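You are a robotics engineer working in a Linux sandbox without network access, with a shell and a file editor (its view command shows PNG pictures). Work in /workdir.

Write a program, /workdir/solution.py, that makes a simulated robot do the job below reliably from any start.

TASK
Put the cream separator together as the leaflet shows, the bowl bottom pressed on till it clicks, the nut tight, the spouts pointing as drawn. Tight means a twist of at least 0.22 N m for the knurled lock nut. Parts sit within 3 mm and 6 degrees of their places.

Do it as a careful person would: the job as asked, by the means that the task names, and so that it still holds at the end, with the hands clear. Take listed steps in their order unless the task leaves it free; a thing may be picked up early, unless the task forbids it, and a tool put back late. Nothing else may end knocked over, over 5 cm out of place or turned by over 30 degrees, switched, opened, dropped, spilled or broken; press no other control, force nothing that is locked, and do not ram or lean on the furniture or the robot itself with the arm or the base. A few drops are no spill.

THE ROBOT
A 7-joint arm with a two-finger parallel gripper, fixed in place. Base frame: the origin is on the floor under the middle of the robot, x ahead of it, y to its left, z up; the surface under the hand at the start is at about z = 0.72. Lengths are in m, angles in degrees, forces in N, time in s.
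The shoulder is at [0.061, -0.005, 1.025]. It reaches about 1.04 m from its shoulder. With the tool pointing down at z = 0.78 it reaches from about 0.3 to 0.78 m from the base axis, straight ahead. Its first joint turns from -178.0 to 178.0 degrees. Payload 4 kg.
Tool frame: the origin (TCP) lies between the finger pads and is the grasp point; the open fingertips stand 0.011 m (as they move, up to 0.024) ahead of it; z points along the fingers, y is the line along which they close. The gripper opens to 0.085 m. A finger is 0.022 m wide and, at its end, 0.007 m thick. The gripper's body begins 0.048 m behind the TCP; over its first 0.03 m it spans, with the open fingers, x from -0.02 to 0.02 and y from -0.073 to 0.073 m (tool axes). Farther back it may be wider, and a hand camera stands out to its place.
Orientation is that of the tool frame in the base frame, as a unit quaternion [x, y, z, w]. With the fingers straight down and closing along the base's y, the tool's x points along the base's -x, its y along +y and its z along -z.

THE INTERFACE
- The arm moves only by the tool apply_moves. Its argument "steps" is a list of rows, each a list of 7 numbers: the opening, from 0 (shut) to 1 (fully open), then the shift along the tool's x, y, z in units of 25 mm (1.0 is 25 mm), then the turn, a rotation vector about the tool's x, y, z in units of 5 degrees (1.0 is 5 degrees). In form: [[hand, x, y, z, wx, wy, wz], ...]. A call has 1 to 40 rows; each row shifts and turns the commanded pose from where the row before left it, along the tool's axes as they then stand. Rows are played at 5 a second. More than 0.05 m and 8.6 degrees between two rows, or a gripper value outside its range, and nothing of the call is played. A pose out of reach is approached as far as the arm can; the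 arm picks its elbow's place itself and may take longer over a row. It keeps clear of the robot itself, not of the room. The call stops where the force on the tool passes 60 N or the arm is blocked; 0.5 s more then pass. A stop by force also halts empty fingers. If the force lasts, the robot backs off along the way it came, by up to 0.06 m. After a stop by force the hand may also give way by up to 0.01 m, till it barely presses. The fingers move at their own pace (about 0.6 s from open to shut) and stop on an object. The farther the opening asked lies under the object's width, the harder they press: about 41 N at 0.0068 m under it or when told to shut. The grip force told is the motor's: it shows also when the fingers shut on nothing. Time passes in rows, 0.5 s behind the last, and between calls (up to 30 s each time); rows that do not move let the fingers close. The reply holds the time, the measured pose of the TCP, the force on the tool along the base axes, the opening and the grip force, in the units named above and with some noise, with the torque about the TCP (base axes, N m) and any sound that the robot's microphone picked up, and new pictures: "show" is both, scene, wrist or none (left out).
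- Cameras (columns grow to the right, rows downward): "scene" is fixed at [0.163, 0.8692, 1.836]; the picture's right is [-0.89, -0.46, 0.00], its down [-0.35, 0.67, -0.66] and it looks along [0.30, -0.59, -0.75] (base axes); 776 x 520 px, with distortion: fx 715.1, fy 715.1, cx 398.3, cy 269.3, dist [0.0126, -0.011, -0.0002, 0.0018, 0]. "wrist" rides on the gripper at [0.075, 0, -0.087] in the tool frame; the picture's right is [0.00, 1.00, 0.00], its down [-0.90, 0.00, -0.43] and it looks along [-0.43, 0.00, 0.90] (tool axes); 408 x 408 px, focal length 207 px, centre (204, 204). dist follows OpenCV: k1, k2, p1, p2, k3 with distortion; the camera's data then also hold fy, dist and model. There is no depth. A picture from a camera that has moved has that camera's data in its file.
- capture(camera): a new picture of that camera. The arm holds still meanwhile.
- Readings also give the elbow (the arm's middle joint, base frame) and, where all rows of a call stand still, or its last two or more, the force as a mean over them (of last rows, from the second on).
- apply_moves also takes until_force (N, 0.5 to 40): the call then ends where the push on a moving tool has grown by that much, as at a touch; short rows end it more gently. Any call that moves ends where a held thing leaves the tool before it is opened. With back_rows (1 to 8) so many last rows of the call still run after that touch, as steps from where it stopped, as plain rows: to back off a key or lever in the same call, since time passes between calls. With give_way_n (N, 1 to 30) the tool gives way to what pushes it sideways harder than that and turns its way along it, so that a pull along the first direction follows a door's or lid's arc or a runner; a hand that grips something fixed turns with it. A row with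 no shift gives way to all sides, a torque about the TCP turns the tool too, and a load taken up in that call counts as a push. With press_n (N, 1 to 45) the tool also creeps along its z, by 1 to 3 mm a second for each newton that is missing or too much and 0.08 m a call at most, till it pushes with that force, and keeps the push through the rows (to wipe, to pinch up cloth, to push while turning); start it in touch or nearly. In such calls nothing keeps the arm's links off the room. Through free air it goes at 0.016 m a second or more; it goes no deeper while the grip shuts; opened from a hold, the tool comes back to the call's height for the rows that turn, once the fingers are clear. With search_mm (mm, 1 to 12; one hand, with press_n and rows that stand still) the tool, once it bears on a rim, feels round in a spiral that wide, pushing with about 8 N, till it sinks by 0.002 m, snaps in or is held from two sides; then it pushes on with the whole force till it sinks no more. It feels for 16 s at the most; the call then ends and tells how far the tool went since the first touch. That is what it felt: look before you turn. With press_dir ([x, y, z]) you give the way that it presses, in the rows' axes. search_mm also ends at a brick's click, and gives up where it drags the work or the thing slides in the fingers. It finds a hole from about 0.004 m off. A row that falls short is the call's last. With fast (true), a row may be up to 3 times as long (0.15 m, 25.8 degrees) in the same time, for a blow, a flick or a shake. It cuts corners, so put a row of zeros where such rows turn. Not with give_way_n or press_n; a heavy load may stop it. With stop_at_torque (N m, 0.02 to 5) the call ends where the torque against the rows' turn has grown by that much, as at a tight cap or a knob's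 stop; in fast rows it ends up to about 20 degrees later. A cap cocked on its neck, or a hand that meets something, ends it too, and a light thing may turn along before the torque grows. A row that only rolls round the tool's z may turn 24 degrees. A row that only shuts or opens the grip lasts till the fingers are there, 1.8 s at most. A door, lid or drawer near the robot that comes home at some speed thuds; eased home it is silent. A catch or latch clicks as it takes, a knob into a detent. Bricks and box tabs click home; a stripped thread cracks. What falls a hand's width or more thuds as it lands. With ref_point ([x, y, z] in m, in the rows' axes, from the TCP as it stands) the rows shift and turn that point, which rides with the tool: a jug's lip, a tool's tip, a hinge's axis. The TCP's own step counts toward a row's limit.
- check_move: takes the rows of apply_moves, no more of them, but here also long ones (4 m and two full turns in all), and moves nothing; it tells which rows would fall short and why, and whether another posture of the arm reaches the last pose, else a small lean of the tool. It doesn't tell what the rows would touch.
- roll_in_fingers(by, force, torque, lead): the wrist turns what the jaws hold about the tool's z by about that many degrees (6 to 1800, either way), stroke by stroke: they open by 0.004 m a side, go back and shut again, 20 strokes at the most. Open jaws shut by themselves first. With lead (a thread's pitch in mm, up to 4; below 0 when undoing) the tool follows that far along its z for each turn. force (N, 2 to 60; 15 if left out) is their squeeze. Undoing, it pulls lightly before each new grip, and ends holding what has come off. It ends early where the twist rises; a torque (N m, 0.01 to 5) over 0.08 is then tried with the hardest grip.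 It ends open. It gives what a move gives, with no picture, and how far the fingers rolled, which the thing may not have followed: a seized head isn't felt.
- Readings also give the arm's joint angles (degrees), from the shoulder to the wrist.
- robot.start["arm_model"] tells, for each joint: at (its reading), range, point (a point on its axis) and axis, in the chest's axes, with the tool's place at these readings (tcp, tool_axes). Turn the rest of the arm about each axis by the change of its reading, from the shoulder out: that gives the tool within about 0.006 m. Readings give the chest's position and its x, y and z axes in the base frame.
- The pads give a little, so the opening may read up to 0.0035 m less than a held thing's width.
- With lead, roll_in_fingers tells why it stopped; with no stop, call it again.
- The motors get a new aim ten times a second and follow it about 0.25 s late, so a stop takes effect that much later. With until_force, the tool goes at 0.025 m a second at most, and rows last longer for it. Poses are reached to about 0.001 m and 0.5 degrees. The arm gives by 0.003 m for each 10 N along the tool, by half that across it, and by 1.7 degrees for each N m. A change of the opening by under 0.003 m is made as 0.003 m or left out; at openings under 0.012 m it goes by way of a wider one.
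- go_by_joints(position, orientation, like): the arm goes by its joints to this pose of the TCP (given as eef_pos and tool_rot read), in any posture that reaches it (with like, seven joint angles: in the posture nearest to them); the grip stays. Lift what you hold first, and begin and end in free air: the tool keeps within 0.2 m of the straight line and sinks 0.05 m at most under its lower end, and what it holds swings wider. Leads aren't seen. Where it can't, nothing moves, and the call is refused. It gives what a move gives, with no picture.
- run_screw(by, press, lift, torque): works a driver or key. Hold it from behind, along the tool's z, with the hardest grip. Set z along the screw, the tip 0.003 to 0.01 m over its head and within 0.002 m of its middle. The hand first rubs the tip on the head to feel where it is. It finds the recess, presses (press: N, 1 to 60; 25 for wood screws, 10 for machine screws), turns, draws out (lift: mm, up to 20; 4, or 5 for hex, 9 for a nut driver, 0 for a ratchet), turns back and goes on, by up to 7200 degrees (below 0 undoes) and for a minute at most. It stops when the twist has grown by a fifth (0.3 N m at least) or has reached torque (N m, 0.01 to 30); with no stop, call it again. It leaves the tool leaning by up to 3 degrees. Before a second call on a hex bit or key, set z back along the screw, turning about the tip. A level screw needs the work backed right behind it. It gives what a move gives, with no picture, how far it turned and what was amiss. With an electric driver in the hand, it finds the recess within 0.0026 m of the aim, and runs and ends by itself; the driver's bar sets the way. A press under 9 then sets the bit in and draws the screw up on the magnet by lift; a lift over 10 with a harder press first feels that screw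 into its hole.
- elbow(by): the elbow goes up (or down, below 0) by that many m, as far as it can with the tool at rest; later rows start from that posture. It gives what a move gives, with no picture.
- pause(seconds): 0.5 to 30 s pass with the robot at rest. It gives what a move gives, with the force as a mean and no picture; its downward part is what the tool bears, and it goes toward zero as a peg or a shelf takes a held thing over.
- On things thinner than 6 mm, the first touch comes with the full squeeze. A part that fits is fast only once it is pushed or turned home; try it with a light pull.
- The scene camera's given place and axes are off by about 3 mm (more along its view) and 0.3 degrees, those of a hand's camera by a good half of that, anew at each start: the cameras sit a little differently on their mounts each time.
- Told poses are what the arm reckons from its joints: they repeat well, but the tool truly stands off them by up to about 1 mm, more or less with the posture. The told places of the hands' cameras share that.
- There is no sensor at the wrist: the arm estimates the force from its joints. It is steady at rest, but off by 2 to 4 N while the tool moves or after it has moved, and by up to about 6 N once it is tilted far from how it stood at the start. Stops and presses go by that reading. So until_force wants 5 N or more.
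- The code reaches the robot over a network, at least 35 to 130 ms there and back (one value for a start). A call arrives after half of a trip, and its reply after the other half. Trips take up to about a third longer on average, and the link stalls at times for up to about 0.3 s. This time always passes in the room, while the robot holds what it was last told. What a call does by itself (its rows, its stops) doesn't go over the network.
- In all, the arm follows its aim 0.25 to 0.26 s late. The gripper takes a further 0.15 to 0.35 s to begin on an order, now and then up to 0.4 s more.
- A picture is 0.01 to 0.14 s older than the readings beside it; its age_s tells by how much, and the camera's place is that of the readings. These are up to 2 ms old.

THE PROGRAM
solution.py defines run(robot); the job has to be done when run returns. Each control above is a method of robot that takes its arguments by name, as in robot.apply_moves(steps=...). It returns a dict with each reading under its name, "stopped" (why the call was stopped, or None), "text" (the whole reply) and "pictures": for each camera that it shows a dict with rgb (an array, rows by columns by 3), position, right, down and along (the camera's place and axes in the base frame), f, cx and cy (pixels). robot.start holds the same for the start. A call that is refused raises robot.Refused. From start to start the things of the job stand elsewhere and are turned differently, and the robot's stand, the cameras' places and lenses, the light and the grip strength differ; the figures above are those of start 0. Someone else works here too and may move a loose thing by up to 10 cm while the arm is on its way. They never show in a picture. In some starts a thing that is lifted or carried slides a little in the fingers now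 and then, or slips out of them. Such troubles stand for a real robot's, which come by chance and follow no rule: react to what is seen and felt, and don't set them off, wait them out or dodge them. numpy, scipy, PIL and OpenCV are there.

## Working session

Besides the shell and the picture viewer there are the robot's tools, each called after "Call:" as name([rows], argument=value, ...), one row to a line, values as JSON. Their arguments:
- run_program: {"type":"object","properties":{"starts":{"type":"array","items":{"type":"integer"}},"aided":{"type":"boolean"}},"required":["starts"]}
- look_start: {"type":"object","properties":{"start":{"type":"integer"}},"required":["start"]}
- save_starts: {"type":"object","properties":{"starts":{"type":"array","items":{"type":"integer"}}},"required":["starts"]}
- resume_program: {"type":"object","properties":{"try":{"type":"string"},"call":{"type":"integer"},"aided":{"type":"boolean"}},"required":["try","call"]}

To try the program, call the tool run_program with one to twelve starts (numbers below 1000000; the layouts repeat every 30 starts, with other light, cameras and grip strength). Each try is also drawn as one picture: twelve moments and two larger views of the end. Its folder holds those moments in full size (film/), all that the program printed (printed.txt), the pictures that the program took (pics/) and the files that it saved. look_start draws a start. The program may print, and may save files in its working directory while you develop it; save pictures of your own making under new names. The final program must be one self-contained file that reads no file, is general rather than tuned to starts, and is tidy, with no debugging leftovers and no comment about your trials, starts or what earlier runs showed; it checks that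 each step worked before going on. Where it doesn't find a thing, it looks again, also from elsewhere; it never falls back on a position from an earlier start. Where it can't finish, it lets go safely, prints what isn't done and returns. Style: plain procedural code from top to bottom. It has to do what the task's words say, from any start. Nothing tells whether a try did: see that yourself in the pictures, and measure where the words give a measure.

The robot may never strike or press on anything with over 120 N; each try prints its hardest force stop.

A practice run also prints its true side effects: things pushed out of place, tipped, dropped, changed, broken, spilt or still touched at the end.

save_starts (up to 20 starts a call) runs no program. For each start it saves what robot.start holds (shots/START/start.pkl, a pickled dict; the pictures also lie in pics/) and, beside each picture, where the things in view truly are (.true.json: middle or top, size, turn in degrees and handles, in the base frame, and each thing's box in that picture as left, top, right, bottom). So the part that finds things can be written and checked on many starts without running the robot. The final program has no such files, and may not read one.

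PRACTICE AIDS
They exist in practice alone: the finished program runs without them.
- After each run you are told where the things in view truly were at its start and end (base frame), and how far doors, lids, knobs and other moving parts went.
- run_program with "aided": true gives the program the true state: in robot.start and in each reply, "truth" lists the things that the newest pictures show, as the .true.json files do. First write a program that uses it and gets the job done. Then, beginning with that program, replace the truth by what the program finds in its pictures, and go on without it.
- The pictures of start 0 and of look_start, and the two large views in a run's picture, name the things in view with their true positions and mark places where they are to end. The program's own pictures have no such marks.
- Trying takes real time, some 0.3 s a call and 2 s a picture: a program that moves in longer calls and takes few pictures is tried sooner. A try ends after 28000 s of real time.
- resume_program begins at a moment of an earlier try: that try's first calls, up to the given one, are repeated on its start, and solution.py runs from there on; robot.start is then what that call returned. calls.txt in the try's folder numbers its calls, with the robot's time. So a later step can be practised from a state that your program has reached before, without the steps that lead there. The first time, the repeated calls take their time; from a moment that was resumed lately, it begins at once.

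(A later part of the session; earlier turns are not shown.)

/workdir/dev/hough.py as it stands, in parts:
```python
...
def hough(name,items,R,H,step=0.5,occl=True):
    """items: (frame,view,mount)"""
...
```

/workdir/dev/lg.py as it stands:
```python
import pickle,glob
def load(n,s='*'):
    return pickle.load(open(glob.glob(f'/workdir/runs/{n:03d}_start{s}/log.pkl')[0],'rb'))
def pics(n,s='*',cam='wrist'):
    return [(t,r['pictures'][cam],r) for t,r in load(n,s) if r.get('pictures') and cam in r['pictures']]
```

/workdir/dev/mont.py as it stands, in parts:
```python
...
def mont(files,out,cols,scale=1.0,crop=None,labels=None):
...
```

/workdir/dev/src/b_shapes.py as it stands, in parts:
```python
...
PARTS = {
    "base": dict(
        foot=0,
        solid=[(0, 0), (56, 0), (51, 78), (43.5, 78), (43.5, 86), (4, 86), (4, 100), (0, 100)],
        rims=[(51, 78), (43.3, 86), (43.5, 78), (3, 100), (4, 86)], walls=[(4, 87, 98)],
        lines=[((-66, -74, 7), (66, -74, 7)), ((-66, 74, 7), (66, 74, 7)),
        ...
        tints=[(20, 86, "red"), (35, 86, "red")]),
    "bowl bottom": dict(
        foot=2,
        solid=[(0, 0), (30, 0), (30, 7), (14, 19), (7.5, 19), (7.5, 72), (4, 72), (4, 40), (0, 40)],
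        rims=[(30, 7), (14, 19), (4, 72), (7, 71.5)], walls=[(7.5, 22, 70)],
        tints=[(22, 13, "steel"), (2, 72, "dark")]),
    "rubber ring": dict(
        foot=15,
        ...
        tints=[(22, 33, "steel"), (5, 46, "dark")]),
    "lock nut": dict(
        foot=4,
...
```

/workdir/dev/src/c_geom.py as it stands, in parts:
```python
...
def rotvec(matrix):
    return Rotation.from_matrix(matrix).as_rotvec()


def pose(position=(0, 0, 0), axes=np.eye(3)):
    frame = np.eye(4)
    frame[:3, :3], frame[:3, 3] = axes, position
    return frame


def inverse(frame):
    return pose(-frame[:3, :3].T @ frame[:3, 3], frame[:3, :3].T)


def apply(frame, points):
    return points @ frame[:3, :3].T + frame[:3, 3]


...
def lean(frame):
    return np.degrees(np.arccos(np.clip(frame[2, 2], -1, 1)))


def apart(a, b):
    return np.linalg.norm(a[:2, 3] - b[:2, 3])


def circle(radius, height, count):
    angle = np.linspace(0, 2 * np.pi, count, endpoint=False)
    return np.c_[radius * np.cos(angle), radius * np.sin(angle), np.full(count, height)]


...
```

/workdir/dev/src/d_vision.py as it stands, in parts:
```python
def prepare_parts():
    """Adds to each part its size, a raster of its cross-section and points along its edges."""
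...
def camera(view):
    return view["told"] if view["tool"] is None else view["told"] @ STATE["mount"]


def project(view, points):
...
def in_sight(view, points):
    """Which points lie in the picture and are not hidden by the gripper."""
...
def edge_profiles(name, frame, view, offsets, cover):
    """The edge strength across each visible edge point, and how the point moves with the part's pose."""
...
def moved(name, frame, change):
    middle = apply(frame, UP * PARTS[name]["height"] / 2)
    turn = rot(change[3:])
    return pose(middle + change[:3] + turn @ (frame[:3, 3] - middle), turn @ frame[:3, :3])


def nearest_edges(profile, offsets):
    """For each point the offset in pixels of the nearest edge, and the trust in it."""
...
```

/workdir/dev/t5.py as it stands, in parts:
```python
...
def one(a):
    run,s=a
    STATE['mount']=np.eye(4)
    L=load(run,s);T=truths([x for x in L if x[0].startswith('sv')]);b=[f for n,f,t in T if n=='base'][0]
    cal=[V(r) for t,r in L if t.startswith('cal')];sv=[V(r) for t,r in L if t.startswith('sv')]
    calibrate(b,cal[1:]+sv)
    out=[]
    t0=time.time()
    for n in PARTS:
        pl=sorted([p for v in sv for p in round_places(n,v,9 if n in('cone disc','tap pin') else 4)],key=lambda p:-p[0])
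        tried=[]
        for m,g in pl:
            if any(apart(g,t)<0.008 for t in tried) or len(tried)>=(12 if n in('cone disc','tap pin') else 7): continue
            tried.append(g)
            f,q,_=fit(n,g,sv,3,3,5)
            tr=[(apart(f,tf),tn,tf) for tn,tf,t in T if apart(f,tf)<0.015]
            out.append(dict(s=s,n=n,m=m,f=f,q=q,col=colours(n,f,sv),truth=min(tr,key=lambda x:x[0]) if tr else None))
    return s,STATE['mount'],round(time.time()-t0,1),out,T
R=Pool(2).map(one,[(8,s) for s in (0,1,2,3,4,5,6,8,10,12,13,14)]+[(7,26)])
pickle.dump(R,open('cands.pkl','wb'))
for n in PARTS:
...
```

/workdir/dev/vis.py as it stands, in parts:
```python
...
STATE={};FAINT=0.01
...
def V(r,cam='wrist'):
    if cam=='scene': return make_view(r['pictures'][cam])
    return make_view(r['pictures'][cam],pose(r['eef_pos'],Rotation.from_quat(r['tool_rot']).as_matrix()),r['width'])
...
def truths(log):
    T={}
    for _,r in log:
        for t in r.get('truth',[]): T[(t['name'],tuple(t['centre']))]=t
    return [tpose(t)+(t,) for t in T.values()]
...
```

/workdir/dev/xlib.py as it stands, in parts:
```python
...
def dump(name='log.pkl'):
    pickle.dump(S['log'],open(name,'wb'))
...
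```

View /workdir/dev/m1.png

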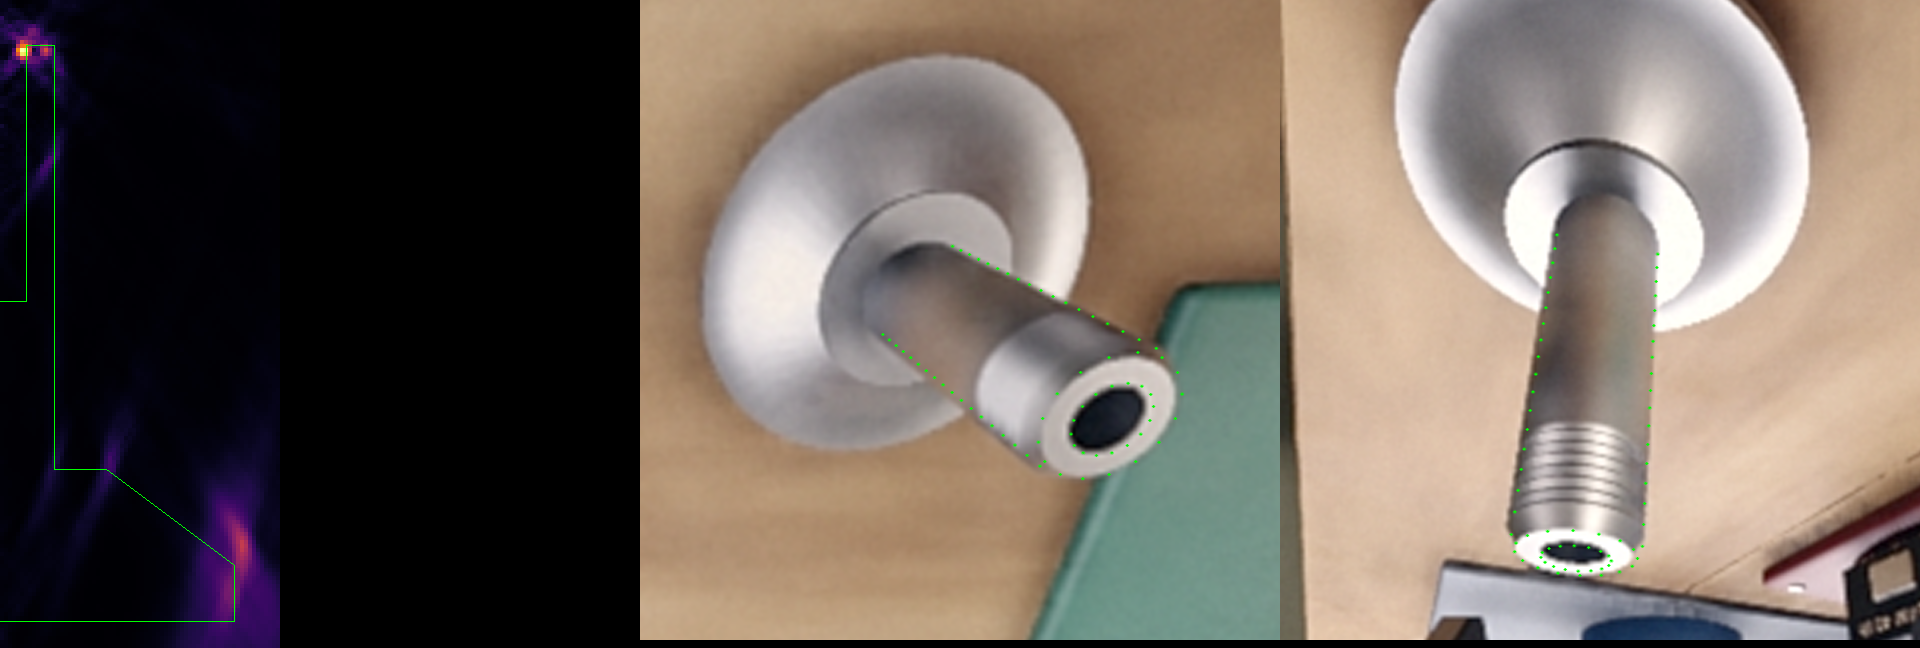

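```bash
cd /workdir/dev; python3 - <<'E'
s=open('/workdir/dev/src/b_shapes.py').read()
s=s.replace('''solid=[(0, 0), (30, 0), (30, 7), (14, 19), (7.5, 19), (7.5, 72), (4, 72), (4, 40), (0, 40)],
        rims=[(30, 7), (14, 19), (4, 72), (7, 71.5)], walls=[(7.5, 22, 70)],
        tints=[(22, 13, "steel"), (2, 72, "dark")]),''','''solid=[(0, 0), (28, 0), (31, 9.5), (14.5, 20), (7.5, 20), (7.5, 71), (6.5, 72), (3.5, 72), (3.5, 40), (0, 40)],
        rims=[(31, 9.5), (3.5, 72), (14.5, 20), (6.5, 72)], walls=[(7.5, 22, 70)],
        tints=[(22, 16, "steel"), (1.5, 72, "dark")]),''')
open('/workdir/dev/src/b_shapes.py','w').write(s)
E
OMP_NUM_THREADS=1 OPENBLAS_NUM_THREADS=1 python3 t5.py | sed -n '3,4p'
cat > bundle.py <<'E'
from vis import *
import sys
cv2.setNumThreads(1)
def gather():
    R=pickle.load(open('cands.pkl','rb'));D=[]
    for s,M,_,C,T in R:
        L=load(7 if s==26 else 8,s)
        vs=[V(r) for t,r in L if t.startswith(('sv','cal','tank'))]
        if s==6: vs=vs[1:]
        I=[[n,f,t['tilt']==0] for n,f,t in T]
        for n in ('lock nut','bowl bottom'):
            c=max([c for c in C if c['n']==n and not c['truth']],key=lambda c:c['q'])
            if c['q']>0.4 and not any(i[0]==n for i in I):
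                f=c['f'];fl=lean(f)<3 
                if fl: f=pose([f[0,3],f[1,3],0.72 if f[2,3]<0.7235 else 0.727])
                I.append([n,f,fl])
        D.append(dict(s=s,M=M,vs=vs,I=I))
    L=load(5);T=truths(L);vs=[V(r) for t,r in L[1:] if r.get('pictures')]
    I=[[n,f,True] for n,f,t in T]+[['bowl bottom',pose([.3877,-.0187,.72]),True],['lock nut',pose([.5627,.3088,.727]),True]]
    D.append(dict(s=500,M=pose(np.array([.26,-1.65,-1.37])*MM),vs=vs,I=I))
    FOOT={'cone disc':0.738,'rubber ring':0.735,'tap pin':0.728}
    for d in D:
        STATE['mount']=d['M']
        for i in d['I']:
            if not i[2]: i[1]=fit(i[0],i[1],d['vs'],3,3,8)[0]
            else:
                z=i[1][2,3];i[1][2,3]=FOOT.get(i[0],min((0.72,0.727,0.738),key=lambda a:abs(a-z)))
                if abs(i[1][2,3]-z)>0.0015: i[2]=False;i[1]=fit(i[0],i[1],d['vs'],3,3,5)[0]
    return D
def step(D,free=True):
    idx={};n=0
    for k,p in PARTS.items():
        for j in range(len(p['rims'])): idx[k,j]=n;n+=2
        for j in range(len(p.get('walls',[]))): idx[k,-1-j]=n;n+=2
    ng=n;H=np.zeros((n,n));g=np.zeros(n);back=[];offs=np.arange(-2.5,2.6,0.5);Q={}
    for d in D:
        STATE['mount']=d['M'];m=6+6*len(d['I']);A=np.zeros((ng+m,ng+m));b=np.zeros(ng+m)
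        for ii,(name,f,flat) in enumerate(d['I']):
            cov=[(a,c) for a,c,_ in d['I'] if c is not f and apart(c,f)<0.16 and PARTS[a]['height']>0.03]
            for v in d['vs']:
                if not in_sight(v,apply(f,PARTS[name]['points'][::6])).any(): continue
                p=edge_profiles(name,f,v,offs,cov)
                if not p: continue
                miss,tr=nearest_edges(p,offs);w=tr/(1+(miss/0.7)**2)
                C=camera(v);W=apply(f,p['points']);sl=p['slope'][:,:3]
                J=np.zeros((len(w),ng+m))
                J[:,ng:ng+3]=-sl@C[:3,:3]*MM;J[:,ng+3:ng+6]=-np.cross(W-C[:3,3],sl)@C[:3,:3]*MM
                J[:,ng+6+6*ii:ng+12+6*ii]=p['slope']*MM
                rad=p['points']*[1,1,0];rad/=np.linalg.norm(rad,axis=1,keepdims=True)
                for e in np.unique(p['edge']):
                    k=p['edge']==e
                    Q.setdefault((name,e),[]).append(tr[k]*np.exp(-miss[k]**2))
                    if (name,e) in idx:
                        J[k,idx[name,e]]=(sl[k]*(rad[k]@f[:3,:3].T)).sum(1)*MM
                        J[k,idx[name,e]+1]=sl[k]@f[:3,2]*MM
                u=np.nonzero(J.any(0))[0];Ju=J[:,u]
                A[np.ix_(u,u)]+=Ju.T@(Ju*w[:,None]);b[u]+=Ju.T@(w*miss)
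            k=ng+6+6*ii
            A[range(k,k+6),range(k,k+6)]+=[1e-2,1e-2,1e6 if flat else 1e-1,1e6 if flat else 1e-3,1e6 if flat else 1e-3,1e-3 if 'lines' in PARTS[name] else 1e6]
        A[range(ng,ng+6),range(ng,ng+6)]+=1e-2
        X=np.linalg.solve(A[ng:,ng:],np.c_[A[ng:,:ng],b[ng:]])
        H+=A[:ng,:ng]-A[:ng,ng:]@X[:,:ng];g+=b[:ng]-A[:ng,ng:]@X[:,-1];back.append(X)
    x=np.linalg.solve(H+np.eye(ng)*(3 if free else 1e9),g)*1.5
    for d,X in zip(D,back):
        y=(X[:,-1]*1.5-X[:,:ng]@x)*MM
        d['M']=d['M']@pose(y[:3],rot(y[3:6]))
        for ii,i in enumerate(d['I']): i[1]=moved(i[0],i[1],y[6+6*ii:12+6*ii])
    for (k,j),i in idx.items():
        p=PARTS[k]
        if j>=0: p['rims'][j]=(p['rims'][j][0]+x[i],p['rims'][j][1]+x[i+1])
        else: w=p['walls'][-1-j];p['walls'][-1-j]=(w[0]+x[i],w[1],w[2])
    prepare_parts()
    return {k:float(np.concatenate(q).mean()) for k,q in Q.items()},np.abs(x).max()
if __name__=='__main__':
    D=gather()
    for it in range(7):
        Q,mx=step(D,it>0);print(it,round(mx,2),round(np.mean(list(Q.values())),3),flush=True)
    for k,p in PARTS.items():
        print(k,[(round(float(r),1),round(float(h),1),round(Q.get((k,j),0),2)) for j,(r,h) in enumerate(p['rims'])],'walls',[(round(float(w[0]),1),round(Q.get((k,-1-j),0),2)) for j,w in enumerate(p.get('walls',[]))],'lines',[round(Q.get((k,len(p['rims'])+j),0),2) for j in range(len(p.get('lines',[])))])
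    for d in D: print(d['s'],np.round(d['M'][:3,3]*1000,1),np.round(np.degrees(rotvec(d['M'][:3,:3])),2))
    pickle.dump((D,PARTS),open('bundle.pkl','wb'))
E
time python3 bundle.py
```

```text
bowl bottom good [] 
    bad [(0.6, None), (0.6, None), (0.58, None), (0.58, None), (0.55, None), (0.55, None), (0.54, None), (0.53, None), (0.51, None), (0.5, None), (0.47, None), (0.44, None), (0.41, 'rubber'), (0.4, 'rubber'), (0.39, 'rubber'), (0.39, 'rubber')]
0 0.0 0.435
1 1.3 0.488
2 0.99 0.553
3 0.81 0.578
4 0.7 0.594
5 0.93 0.6
6 0.94 0.607
base [(51.6, 77.6, 0.59), (43.0, 85.6, 0.48), (43.4, 77.9, 0.48), (3.3, 99.7, 0.55), (4.8, 86.3, 0.46)] walls [(4.4, 0.34)] lines [0.56, 0.47, 0.73, 0.63]
bowl bottom [(31.2, 9.3, 0.58), (3.5, 71.6, 0.6), (14.6, 20.4, 0.45), (6.6, 71.7, 0.4)] walls [(7.8, 0.5)] lines []
rubber ring [(30.9, 1.0, 0.7), (25.2, 2.5, 0.62)] walls [] lines []
cone disc [(25.1, 0.7, 0.69), (8.4, 10.3, 0.62)] walls [] lines []
top disc [(25.2, 1.6, 0.78), (7.6, 21.6, 0.61), (11.7, 22.0, 0.34)] walls [(11.3, 0.2)] lines []
bowl hood [(30.2, 25.2, 0.69), (10.8, 45.5, 0.77), (15.9, 45.4, 0.45), (29.9, -0.2, 0.49)] walls [(29.9, 0.54)] lines []
lock nut [(15.5, 10.8, 0.54), (7.2, 12.3, 0.58), (15.6, 0.8, 0.52)] walls [(15.2, 0.62)] lines []
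skim milk spout [(55.4, 76.7, 0.59), (51.3, 76.2, 0.79), (23.1, 72.8, 0.84), (27.5, 72.9, 0.75), (47.7, 0.1, 0.69), (54.6, 54.6, 0.51)] walls [(55.1, 0.53), (47.2, 0)] lines [0.62, 0.47]
cream spout [(55.6, 29.1, 0.77), (51.1, 28.4, 0.72), (18.9, 22.8, 0.84), (23.7, 23.3, 0.75), (35.7, 9.9, 0.61), (53.9, 5.6, 0.53)] walls [(55.2, 0.66)] lines [0.72, 0.75]
float chamber [(55.6, 35.1, 0.75), (51.1, 33.9, 0.62), (2.5, 9.8, 0.84), (29.7, 8.1, 0), (55.0, 6.4, 0.71)] walls [(55.2, 0.7)] lines []
float [(28.0, 13.8, 0.71), (27.3, 1.2, 0.73)] walls [(27.9, 0.73)] lines []
milk tank [(81.4, 82.0, 0.75), (76.1, 82.0, 0.73), (6.6, 16.4, 0.36)] walls [] lines []
tap pin [(9.7, 94.5, 0.43), (9.3, 78.8, 0.51), (10.0, 15.0, 0.59)] walls [(9.5, 0), (4.0, 0.64)] lines []
0 [ 1.4 -0.6 -2.7] [0.05 0.03 0.13]
1 [-0.2 -0.8 -1.3] [-0.01 -0.08 -0.06]
2 [-1.2  1.7  0.4] [-0.07 -0.26  0.  ]
3 [-0.5 -0.  -1.6] [ 0.2   0.06 -0.06]
4 [0.4 1.9 3.1] [ 0.21 -0.02  0.01]
5 [ 0.6 -2.2  3.1] [ 0.05 -0.14  0.01]
6 [ 0.9 -0.6 -0.2] [-0.06  0.14  0.01]
8 [1.  0.7 0.7] [ 0.24 -0.13  0.12]
10 [-0.3  0.2  4.2] [-0.14  0.07  0.12]
12 [-0.5 -0.7  3.3] [-0.1   0.05  0.19]
13 [-1.2 -1.3  1. ] [-0.1  -0.34  0.05]
14 [-1.1  0.2  0.8] [-0.15 -0.06 -0.14]
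26 [-2.2  0.7 -3.9] [ 0.03 -0.1   0.11]
500 [ 0.9 -0.8 -2.5] [0.07 0.12 0.17]
real	0m22.461s
user	0m30.133s
sys	0m3.253s
```

```bash
cd /workdir/dev; cat > t7.py <<'E'
from hough import *
from multiprocessing import Pool
cv2.setNumThreads(1)
D,P=pickle.load(open('bundle.pkl','rb'))
def one(name):
    it=[]
    for d in D:
        STATE['mount']=d['M']
        for n,f,flat in d['I']:
            if n!=name: continue
            for v in d['vs']:
                c=apply(f,UP*PARTS[n]['height']/2)
                if in_sight(v,apply(f,PARTS[n]['points'][::5])).mean()>0.7: it.append((np.linalg.norm(camera(v)[:3,3]-c),f,v,d['M']))
    it.sort(key=lambda x:x[0]);it=it[:14]
    pk,im=hough(name,[i[1:] for i in it],PARTS[name]['radius']*1000+5,PARTS[name]['height']*1000+6)
    cv2.putText(im,name[:9],(3,12),0,0.5,(255,255,0),1)
    return name,round(it[0][0],2),round(it[-1][0],2),pk,im
R=Pool(2).map(one,list(PARTS))
for r in R: print(r[:3],' '.join(f'{a}:({b},{c})' for a,b,c in r[3][:10]))
o=np.zeros((1750,1900,3),np.uint8);x=y=0;hh=0
for r in sorted(R,key=lambda r:-r[4].shape[0]):
    im=r[4]
    if x+im.shape[1]>1900: x=0;y+=hh+8;hh=0
    o[y:y+im.shape[0],x:x+im.shape[1]]=im;x+=im.shape[1]+8;hh=max(hh,im.shape[0])
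cv2.imwrite('m1.png',o[:y+hh])
E
time OMP_NUM_THREADS=1 python3 t7.py
```

```text
('base', np.float64(0.18), np.float64(0.19)) 0.67:(51.5,78.0) 0.61:(44.0,85.5) 0.59:(3.0,100.5) 0.54:(48.5,82.0) 0.39:(5.0,86.0) 0.36:(60.0,66.5) 0.27:(60.0,12.0) 0.27:(47.0,100.0) 0.27:(2.5,92.5) 0.26:(60.0,14.5)
('bowl bottom', np.float64(0.09), np.float64(0.23)) 0.66:(4.0,71.5) 0.61:(31.0,9.0) 0.47:(6.5,71.5) 0.38:(14.5,20.5) 0.36:(33.5,1.5) 0.36:(8.0,69.5) 0.34:(8.0,66.0) 0.31:(8.5,60.5) 0.28:(8.0,20.5) 0.23:(35.5,12.0)
('rubber ring', np.float64(0.15), np.float64(0.39)) 0.77:(30.5,1.5) 0.76:(26.0,1.5) 0.27:(16.5,-1.5) 0.27:(10.5,-1.0) 0.22:(8.5,-3.0) 0.21:(18.0,4.0) 0.19:(15.5,6.0) 0.17:(9.5,8.0) 0.16:(3.0,9.5) 0.15:(6.0,5.5)
('cone disc', np.float64(0.14), np.float64(0.21)) 0.85:(8.5,10.0) 0.74:(25.0,1.0) 0.61:(5.0,13.5) 0.21:(23.0,15.0) 0.18:(2.5,-2.0)
('top disc', np.float64(0.16), np.float64(0.31)) 0.84:(8.0,21.5) 0.75:(25.0,2.0) 0.58:(5.5,15.5) 0.41:(8.0,9.0) 0.31:(11.5,10.5) 0.3:(13.0,13.5) 0.28:(15.5,17.5) 0.26:(6.5,2.0) 0.23:(2.5,7.0) 0.22:(1.0,20.0)
('bowl hood', np.float64(0.16), np.float64(0.38)) 0.87:(11.5,45.5) 0.62:(30.0,25.0) 0.6:(15.5,45.0) 0.52:(16.0,40.0) 0.41:(13.0,35.5) 0.33:(30.5,1.0) 0.28:(31.0,13.5) 0.28:(31.0,11.5) 0.27:(5.5,36.5) 0.26:(6.0,30.5)
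('lock nut', np.float64(0.12), np.float64(0.36)) 0.37:(15.0,10.5) 0.36:(8.0,12.0) 0.34:(16.5,2.0) 0.28:(11.5,2.5) 0.28:(11.0,-0.5) 0.26:(1.0,11.0) 0.26:(1.0,7.0) 0.24:(1.0,2.0) 0.23:(6.5,5.0) 0.23:(1.0,4.5)
('skim milk spout', np.float64(0.2), np.float64(0.35)) 0.92:(23.0,73.0) 0.86:(51.5,75.5) 0.84:(27.0,74.0) 0.7:(55.0,76.5) 0.64:(54.5,68.5) 0.63:(38.0,57.5) 0.55:(53.5,54.0) 0.54:(56.0,56.5) 0.52:(50.5,60.5) 0.45:(55.0,42.0)
('cream spout', np.float64(0.19), np.float64(0.38)) 0.91:(19.0,23.0) 0.78:(55.5,29.5) 0.78:(51.5,27.5) 0.77:(23.5,23.0) 0.66:(55.5,18.5) 0.65:(56.5,14.5) 0.63:(56.0,7.5) 0.63:(54.5,6.5) 0.59:(52.0,10.0) 0.58:(55.0,0.0)
('float chamber', np.float64(0.19), np.float64(0.37)) 0.74:(55.5,35.5) 0.69:(3.0,10.0) 0.63:(51.5,33.0) 0.51:(33.0,15.5) 0.46:(54.5,6.5) 0.39:(28.0,10.0) 0.36:(50.0,22.5) 0.35:(51.0,10.5) 0.33:(59.0,10.0) 0.31:(59.5,5.5)
('float', np.float64(0.15), np.float64(0.38)) 0.77:(27.5,14.0) 0.62:(28.5,2.5) 0.25:(7.0,17.0) 0.21:(10.0,15.5) 0.19:(8.5,6.5) 0.18:(11.0,22.5) 0.18:(8.5,-1.5) 0.18:(5.0,8.5) 0.17:(3.5,6.5) 0.13:(13.5,3.0)
('milk tank', np.float64(0.25), np.float64(0.37)) 0.84:(81.5,82.0) 0.81:(76.5,82.0) 0.8:(5.5,20.5) 0.71:(80.0,77.5) 0.68:(78.0,87.5) 0.51:(64.0,29.5) 0.48:(71.5,17.5) 0.48:(70.0,18.0) 0.48:(66.5,22.5) 0.47:(74.0,12.0)
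('tap pin', np.float64(0.18), np.float64(0.34)) 0.58:(9.5,96.0) 0.54:(8.0,102.5) 0.54:(7.5,100.0) 0.53:(7.5,98.5) 0.38:(11.5,13.5) 0.38:(11.0,16.5) 0.37:(11.5,1.0) 0.26:(3.0,20.0) 0.24:(14.5,70.0) 0.23:(13.5,44.5)
real	0m43.253s
user	1m17.974s
sys	0m1.395s
```

View /workdir/dev/m1.png

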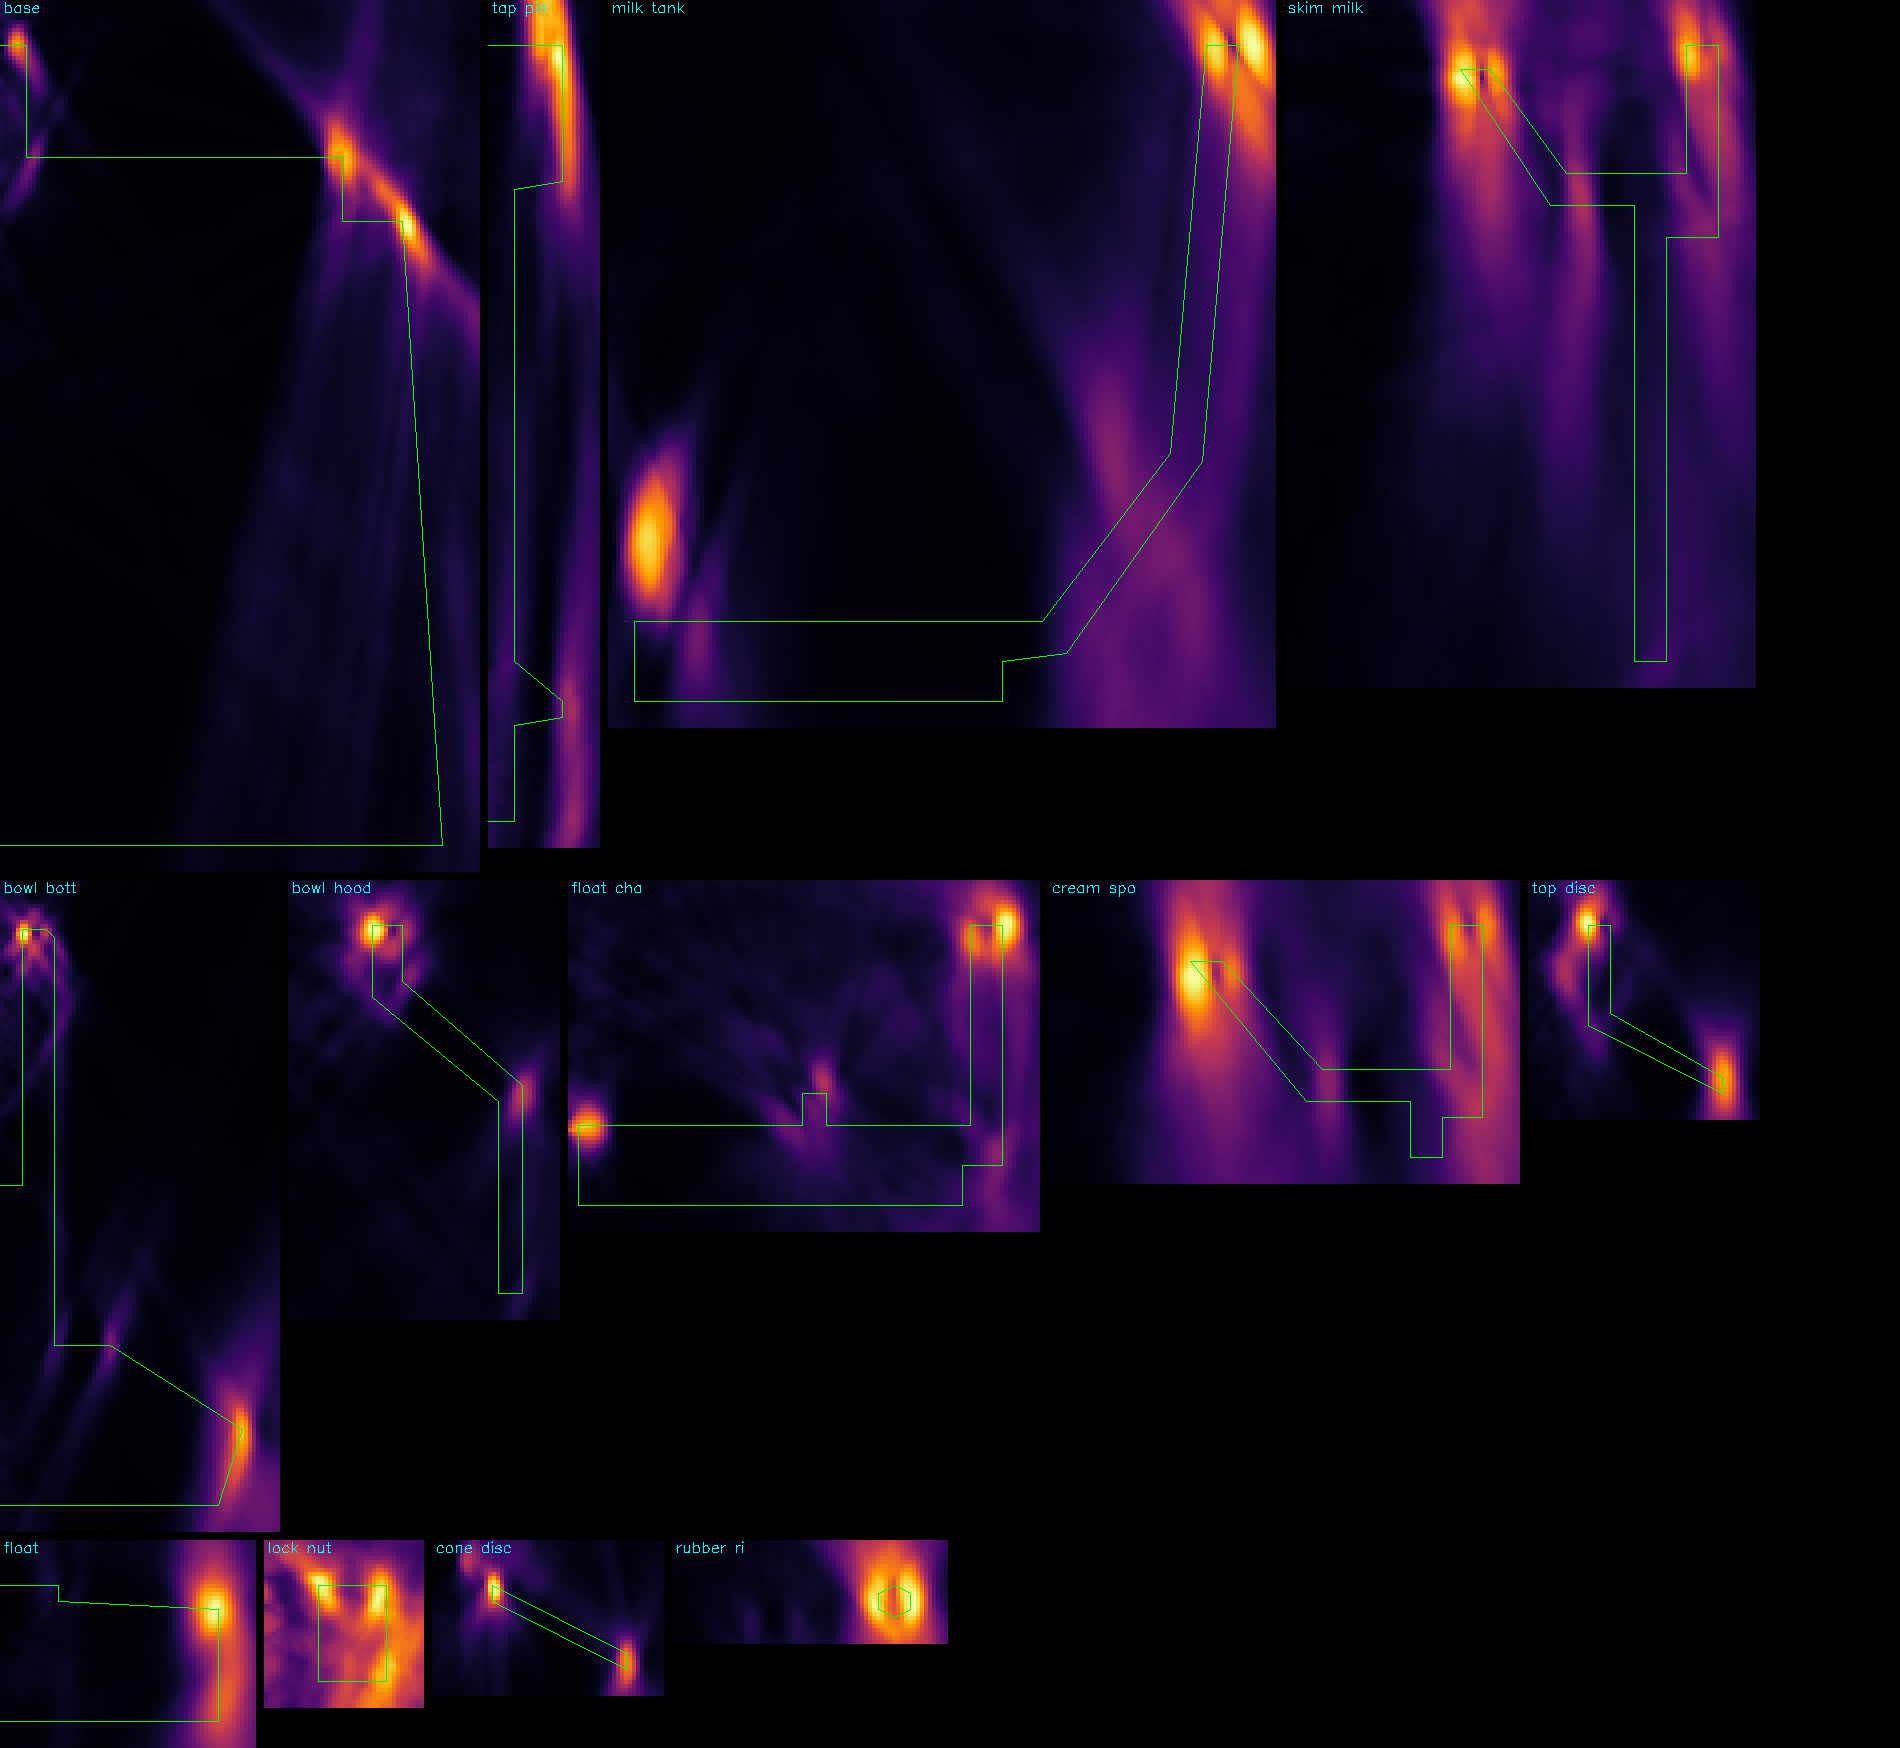

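```bash
cd /workdir/dev; cat > src/b_shapes.py <<'E'

# The parts, in mm from the middle of their feet. "solid" is the cross-section (radius, height),
# "rims" are circular edges (radius, height), "walls" are cylinders (radius, from, to), "lines"
# are straight edges, and "tints" are circles (radius, height) of a known colour. The first two
# rims are searched for with the foot about "foot" mm over the table.
PARTS = {
    "base": dict(
        solid=[(0, 0), (56, 0), (51.5, 78), (43.2, 78), (43.2, 86), (4.3, 86), (4.3, 99), (3, 100), (0, 100)],
        rims=[(51.6, 77.8), (43.2, 85.8), (43.3, 78), (3.2, 100), (4.6, 86.2)], walls=[(4.3, 87, 98)],
        lines=[((-66, -74, 7), (66, -74, 7)), ((-66, 74, 7), (66, 74, 7)),
               ((-66, -74, 7), (-66, 74, 7)), ((66, -74, 7), (66, 74, 7))],
        tints=[(20, 86, "red"), (35, 86, "red")], foot=0),
    "bowl bottom": dict(
        solid=[(0, 0), (28, 0), (31, 9.3), (14.5, 20.4), (7.7, 20.4), (7.7, 71), (6.5, 72), (3.5, 72), (3.5, 40),
               (0, 40)],
        rims=[(31.1, 9.3), (3.5, 71.8), (14.6, 20.4), (6.6, 71.8)], walls=[(7.7, 22, 70)],
        tints=[(22, 16, "steel"), (1.5, 72, "dark")], foot=2),
    "rubber ring": dict(
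        solid=[(26.3, 1), (28.4, 0), (30.5, 1), (30.5, 3), (28.4, 4), (26.3, 3)],
        rims=[(30.6, 1.8), (26, 2)],
        tints=[(28.4, 3, "rubber"), (20, 3, "green")], foot=15),
    "cone disc": dict(
        solid=[(8.4, 8.5), (25, 0), (25, 2), (8.4, 10.5)],
        rims=[(25.1, 0.9), (8.4, 10.3)],
        tints=[(17, 6, "steel"), (2, 14, "green")], foot=18),
    "top disc": dict(
        solid=[(8.2, 8.5), (25, 0), (25, 2), (11.3, 10), (11.3, 21.4), (8.2, 21.4)],
        rims=[(25.1, 1.6), (8, 21.4), (11.4, 21.4)], walls=[(11.3, 12, 20)],
        tints=[(18, 6, "white"), (3, 21, "dark")], foot=5),
    "bowl hood": dict(
        solid=[(27, 0), (30, 0), (30, 25.3), (15.6, 40), (15.6, 45.6), (11.3, 45.6), (11.3, 37), (27, 24)],
        rims=[(30.1, 25.2), (11.2, 45.6), (15.6, 45.4), (30, 0)], walls=[(30, 1, 24)],
        tints=[(22, 34, "steel"), (5, 46, "dark")], foot=4),
    "lock nut": dict(
        solid=[(7.5, 0), (15.3, 0), (15.3, 11), (14, 12), (7.5, 12)],
        rims=[(15.3, 10.8), (7.4, 12), (15.4, 0.8)], walls=[(15.3, 1, 11)],
        tints=[(11.5, 12, "brass"), (3, 12, "dark")], foot=4),
    "skim milk spout": dict(
        solid=[(44, 0), (47.7, 0), (47.7, 54), (55, 54), (55, 77), (51.5, 77), (51.5, 59), (38, 59),
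               (27, 73.2), (23.2, 73.2), (35, 56), (44, 56)],
        rims=[(55.2, 76.7), (51.4, 76.4), (23.2, 73), (27.2, 73.2), (47.7, 0), (54.8, 54.5)],
        walls=[(55, 55, 76), (47.7, 1, 52)],
        lines=[((57, -13, 70), (121, -9, 58)), ((57, 13, 70), (121, 9, 58))],
        tints=[(44, 60, "blue"), (32, 67, "blue")], foot=5),
    "cream spout": dict(
        solid=[(46, 0), (50, 0), (50, 5), (55, 5), (55, 29), (51.5, 29), (51.5, 10), (35.7, 10), (23.2, 23.2),
               (19.2, 23.2), (33, 7), (46, 7)],
        rims=[(55.3, 29), (51.3, 28.6), (19.1, 23), (23.4, 23.2), (35.7, 10), (54.5, 5.6)], walls=[(55.1, 6, 28)],
        lines=[((57, -10, 22), (121, -6, 10)), ((57, 10, 22), (121, 6, 10))],
        tints=[(44, 10, "yellow"), (29, 17, "yellow")], foot=5),
    "float chamber": dict(
        solid=[(2.5, 0), (50, 0), (50, 6), (55, 6), (55, 35), (51.5, 35), (51.5, 10), (33, 10), (33, 15),
               (30, 15), (30, 10), (2.5, 10)],
        rims=[(55.3, 35), (51.3, 34.4), (2.6, 9.9), (33, 15.3), (55, 6.4)], walls=[(55.1, 7, 34)],
        tints=[(15, 10, "white"), (42, 10, "white")], foot=5),
    "float": dict(
        solid=[(0, 0), (28, 0), (28, 14), (8, 15), (8, 17), (0, 17)],
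        rims=[(27.8, 13.8), (27.6, 1.2)], walls=[(27.9, 2, 13)],
        tints=[(18, 15, "orange"), (4, 17, "orange")], foot=4),
    "milk tank": dict(
        solid=[(5.5, 0), (50, 0), (50, 5), (58, 6), (74, 22), (80.5, 82), (76.8, 82), (70, 24), (55, 9), (11, 9),
               (8.5, 20.5), (5.5, 20.5)],
        rims=[(81, 82), (76.4, 82), (5.5, 20.5)],
        tints=[(35, 9, "steel"), (2, 20.5, "dark")], foot=4),
    "tap pin": dict(
        solid=[(0, 0), (4, 0), (4, 79), (9.6, 80), (9.6, 97), (0, 97)],
        rims=[(9.6, 95.5), (9.4, 79.5)], walls=[(9.6, 81, 94), (4, 22, 78)],
        tints=[(5, 97, "black")], foot=8),
}
E
cat > t8.py <<'E'
from vis import *
D,P=pickle.load(open('bundle.pkl','rb'))
o=[]
for d in D[:12:2]:
    STATE['mount']=d['M']
    sv=[v for v in d['vs']]
    v=sv[0];w=v['width']/2;t=0.007
    m=np.median([v['rgb'] for v in sv],0)
    for side,x0 in ((-1,50),(1,248)):
        im=np.uint8(255*np.clip(m[:,:,::-1]*2,0,1)**0.6)
        im=cv2.resize(im[225:335,x0:x0+110],None,fx=4.2,fy=4.2,interpolation=cv2.INTER_CUBIC)
        for a,b in (((.011,w,t),(.011,w,t-.0375)),((-.011,w,t),(-.011,w,t-.0375)),((.011,w,t),(-.011,w,t)),((.011,w+.0075,t),(.011,w+.0075,t-.0375)),((.011,w,t),(.011,w+.0075,t))):
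            for u in (project(v,apply(v['tool'],np.linspace(a,b,6)*[1,side,1]))+0.5-[x0,225])*4.2: cv2.circle(im,(int(u[0]),int(u[1])),2,(0,255,0),-1)
        o.append(im)
mont(o,'m1.png',4)
E
python3 t8.py
```

```text
(no output)
```

View /workdir/dev/m1.png

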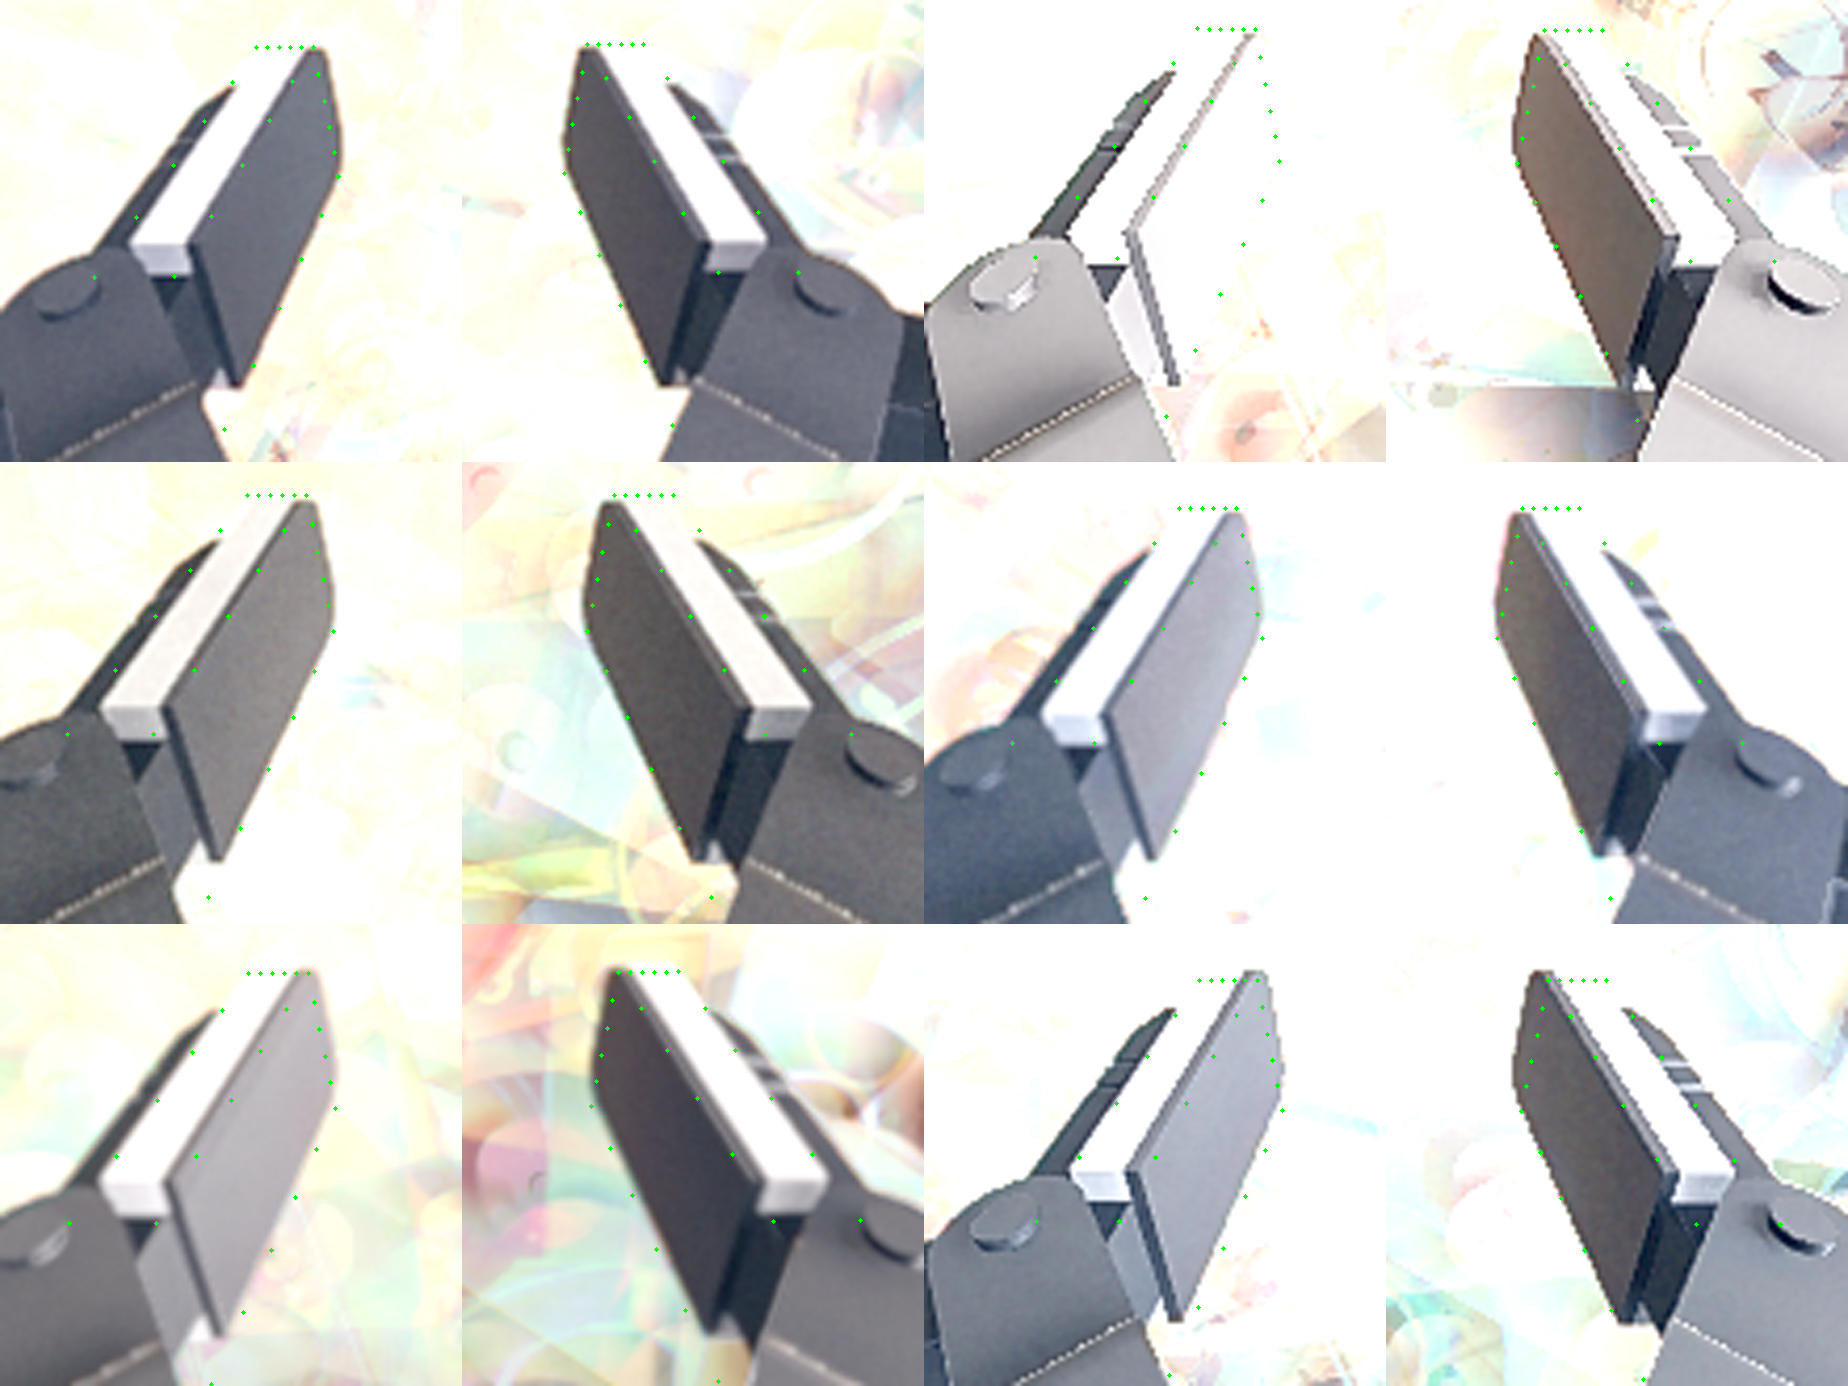

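```bash
cd /workdir/dev; cat > t9.py <<'E'
from vis import *
D,P=pickle.load(open('bundle.pkl','rb'))
def setf(w=42.55,t=7,x=11):
    L=[]
    for s in (-1,1):
        L+=[((-x,s*w,t),(-x,s*w,t-28)),((-x,s*w,t),(x,s*w,t)),((x,s*(w-1.5),t),(x,s*(w+8.5),t)),((x,s*(w+1),t),(x,s*(w+1),t-32))]
    PARTS['pads']=dict(solid=[(0,0),(0.1,0.1),(0,0.1)],rims=[],lines=L);prepare_parts()
setf()
res=[];per=[]
for d in D:
    vs=[dict(v,tool=None,told=inverse(v['tool'])@v['told']@d['M']) for v in d['vs'][:9]]
    f,q,pr=fit('pads',np.eye(4),vs,2,2,0,0)
    e=np.concatenate([p['edge'] for p in pr]);m=np.concatenate([p['miss'] for p in pr]);tr=np.concatenate([p['trust'] for p in pr])
    per.append([np.median(m[(e==k)&(tr>0.5)]) for k in range(8)])
    res.append(f[:3,3]*1000);print(d['s'],np.round(res[-1],2),round(q,2),np.round(per[-1],2))
print(np.mean(res,0),np.std(res,0),np.round(np.mean(per,0),2),np.round(np.std(per,0),2))
v=D[0]['vs'][0];print(inverse(v['tool'])@v['told'],[ (round(d['vs'][0]['focal'][0],1),d['vs'][0]['dist'],np.round((inverse(d['vs'][0]['tool'])@d['vs'][0]['told'])[:3,3],4)) for d in D[:5]])
E
python3 t9.py
```

```text
0 [0.48 0.12 3.13] 0.71 [-0.19 -0.35  0.02 -0.08  0.2   0.02  0.6  -0.04]
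1 [ 0.27 -0.16  3.58] 0.62 [-0.06 -0.44 -0.21 -0.35  0.13  0.21  1.47 -0.03]
2 [-0.55 -0.16  0.81] 0.51 [ 0.11 -1.59  1.11 -0.44  0.34  1.05 -1.26  0.9 ]
3 [ 0.31 -0.43  3.76] 0.53 [ 0.19 -0.56  2.19 -0.13  0.04  0.4   0.36 -0.01]
4 [ 0.38 -0.21  2.91] 0.64 [-0.03 -0.08  1.4  -0.09 -0.04  0.02 -0.04  0.  ]
5 [0.56 0.52 0.65] 0.53 [ 0.2  -1.69  1.13 -0.31 -0.04  1.89 -0.86  0.04]
6 [0.76 0.16 3.25] 0.62 [-0.08 -0.2  -0.73 -0.1   0.3   0.03  0.06 -0.17]
8 [ 0.42 -0.15  3.37] 0.6 [ 0.11 -1.12  1.63 -0.37 -0.12  1.05 -1.65  0.15]
10 [ 1.2  -0.14  2.94] 0.57 [-0.06 -0.25   nan -0.1   0.16  0.01  0.98 -0.12]
12 [0.5  0.03 3.5 ] 0.63 [ 0.09 -0.1  -0.28 -0.05  0.03  0.09 -1.12 -0.  ]
13 [ 0.98 -0.39  4.68] 0.59 [ 0.23 -1.29  1.92 -0.3   0.35  0.81 -1.8   0.59]
14 [0.46 0.17 2.94] 0.62 [-0.03 -0.34 -0.03 -0.01  0.26  0.02 -0.34 -0.15]
26 [ 0.84 -0.06  3.2 ] 0.61 [ 0.16 -0.44  2.03 -0.13 -0.    0.08 -2.16 -0.04]
500 [ 0.81 -0.35 -0.81] 0.6 [-0.1  -1.55  0.57 -0.02  0.    1.54 -0.71 -0.  ]
[ 0.53023946 -0.07400266  2.70788235] [0.39724055 0.24850276 1.40998029] [ 0.04 -0.71   nan -0.18  0.12  0.52 -0.46  0.08] [0.13 0.57  nan 0.14 0.15 0.62 1.05 0.29]
[[-8.45045072e-04 -9.03046951e-01 -4.29541022e-01  7.45596536e-02]
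 [ 9.99997830e-01 -1.58108122e-03  1.35667447e-03  1.10719877e-05]
 [-1.90427998e-03 -4.29538944e-01  9.03046327e-01 -8.70242950e-02]
 [ 0.00000000e+00  0.00000000e+00  0.00000000e+00  1.00000000e+00]] [(np.float64(206.8), None, array([ 0.0746,  0.    , -0.087 ])), (np.float64(206.8), None, array([ 0.0748, -0.0002, -0.0873])), (np.float64(206.8), None, array([ 0.0749, -0.    , -0.0873])), (np.float64(206.8), None, array([ 0.0753, -0.0003, -0.0873])), (np.float64(206.8), None, array([ 0.0747, -0.0002, -0.0874]))]
numpy/_core/fromnumeric.py:3860: RuntimeWarning: Mean of empty slice.
  return _methods._mean(a, axis=axis, dtype=dtype,
numpy/_core/_methods.py:144: RuntimeWarning: invalid value encountered in scalar divide
  ret = ret.dtype.type(ret / rcount)
```

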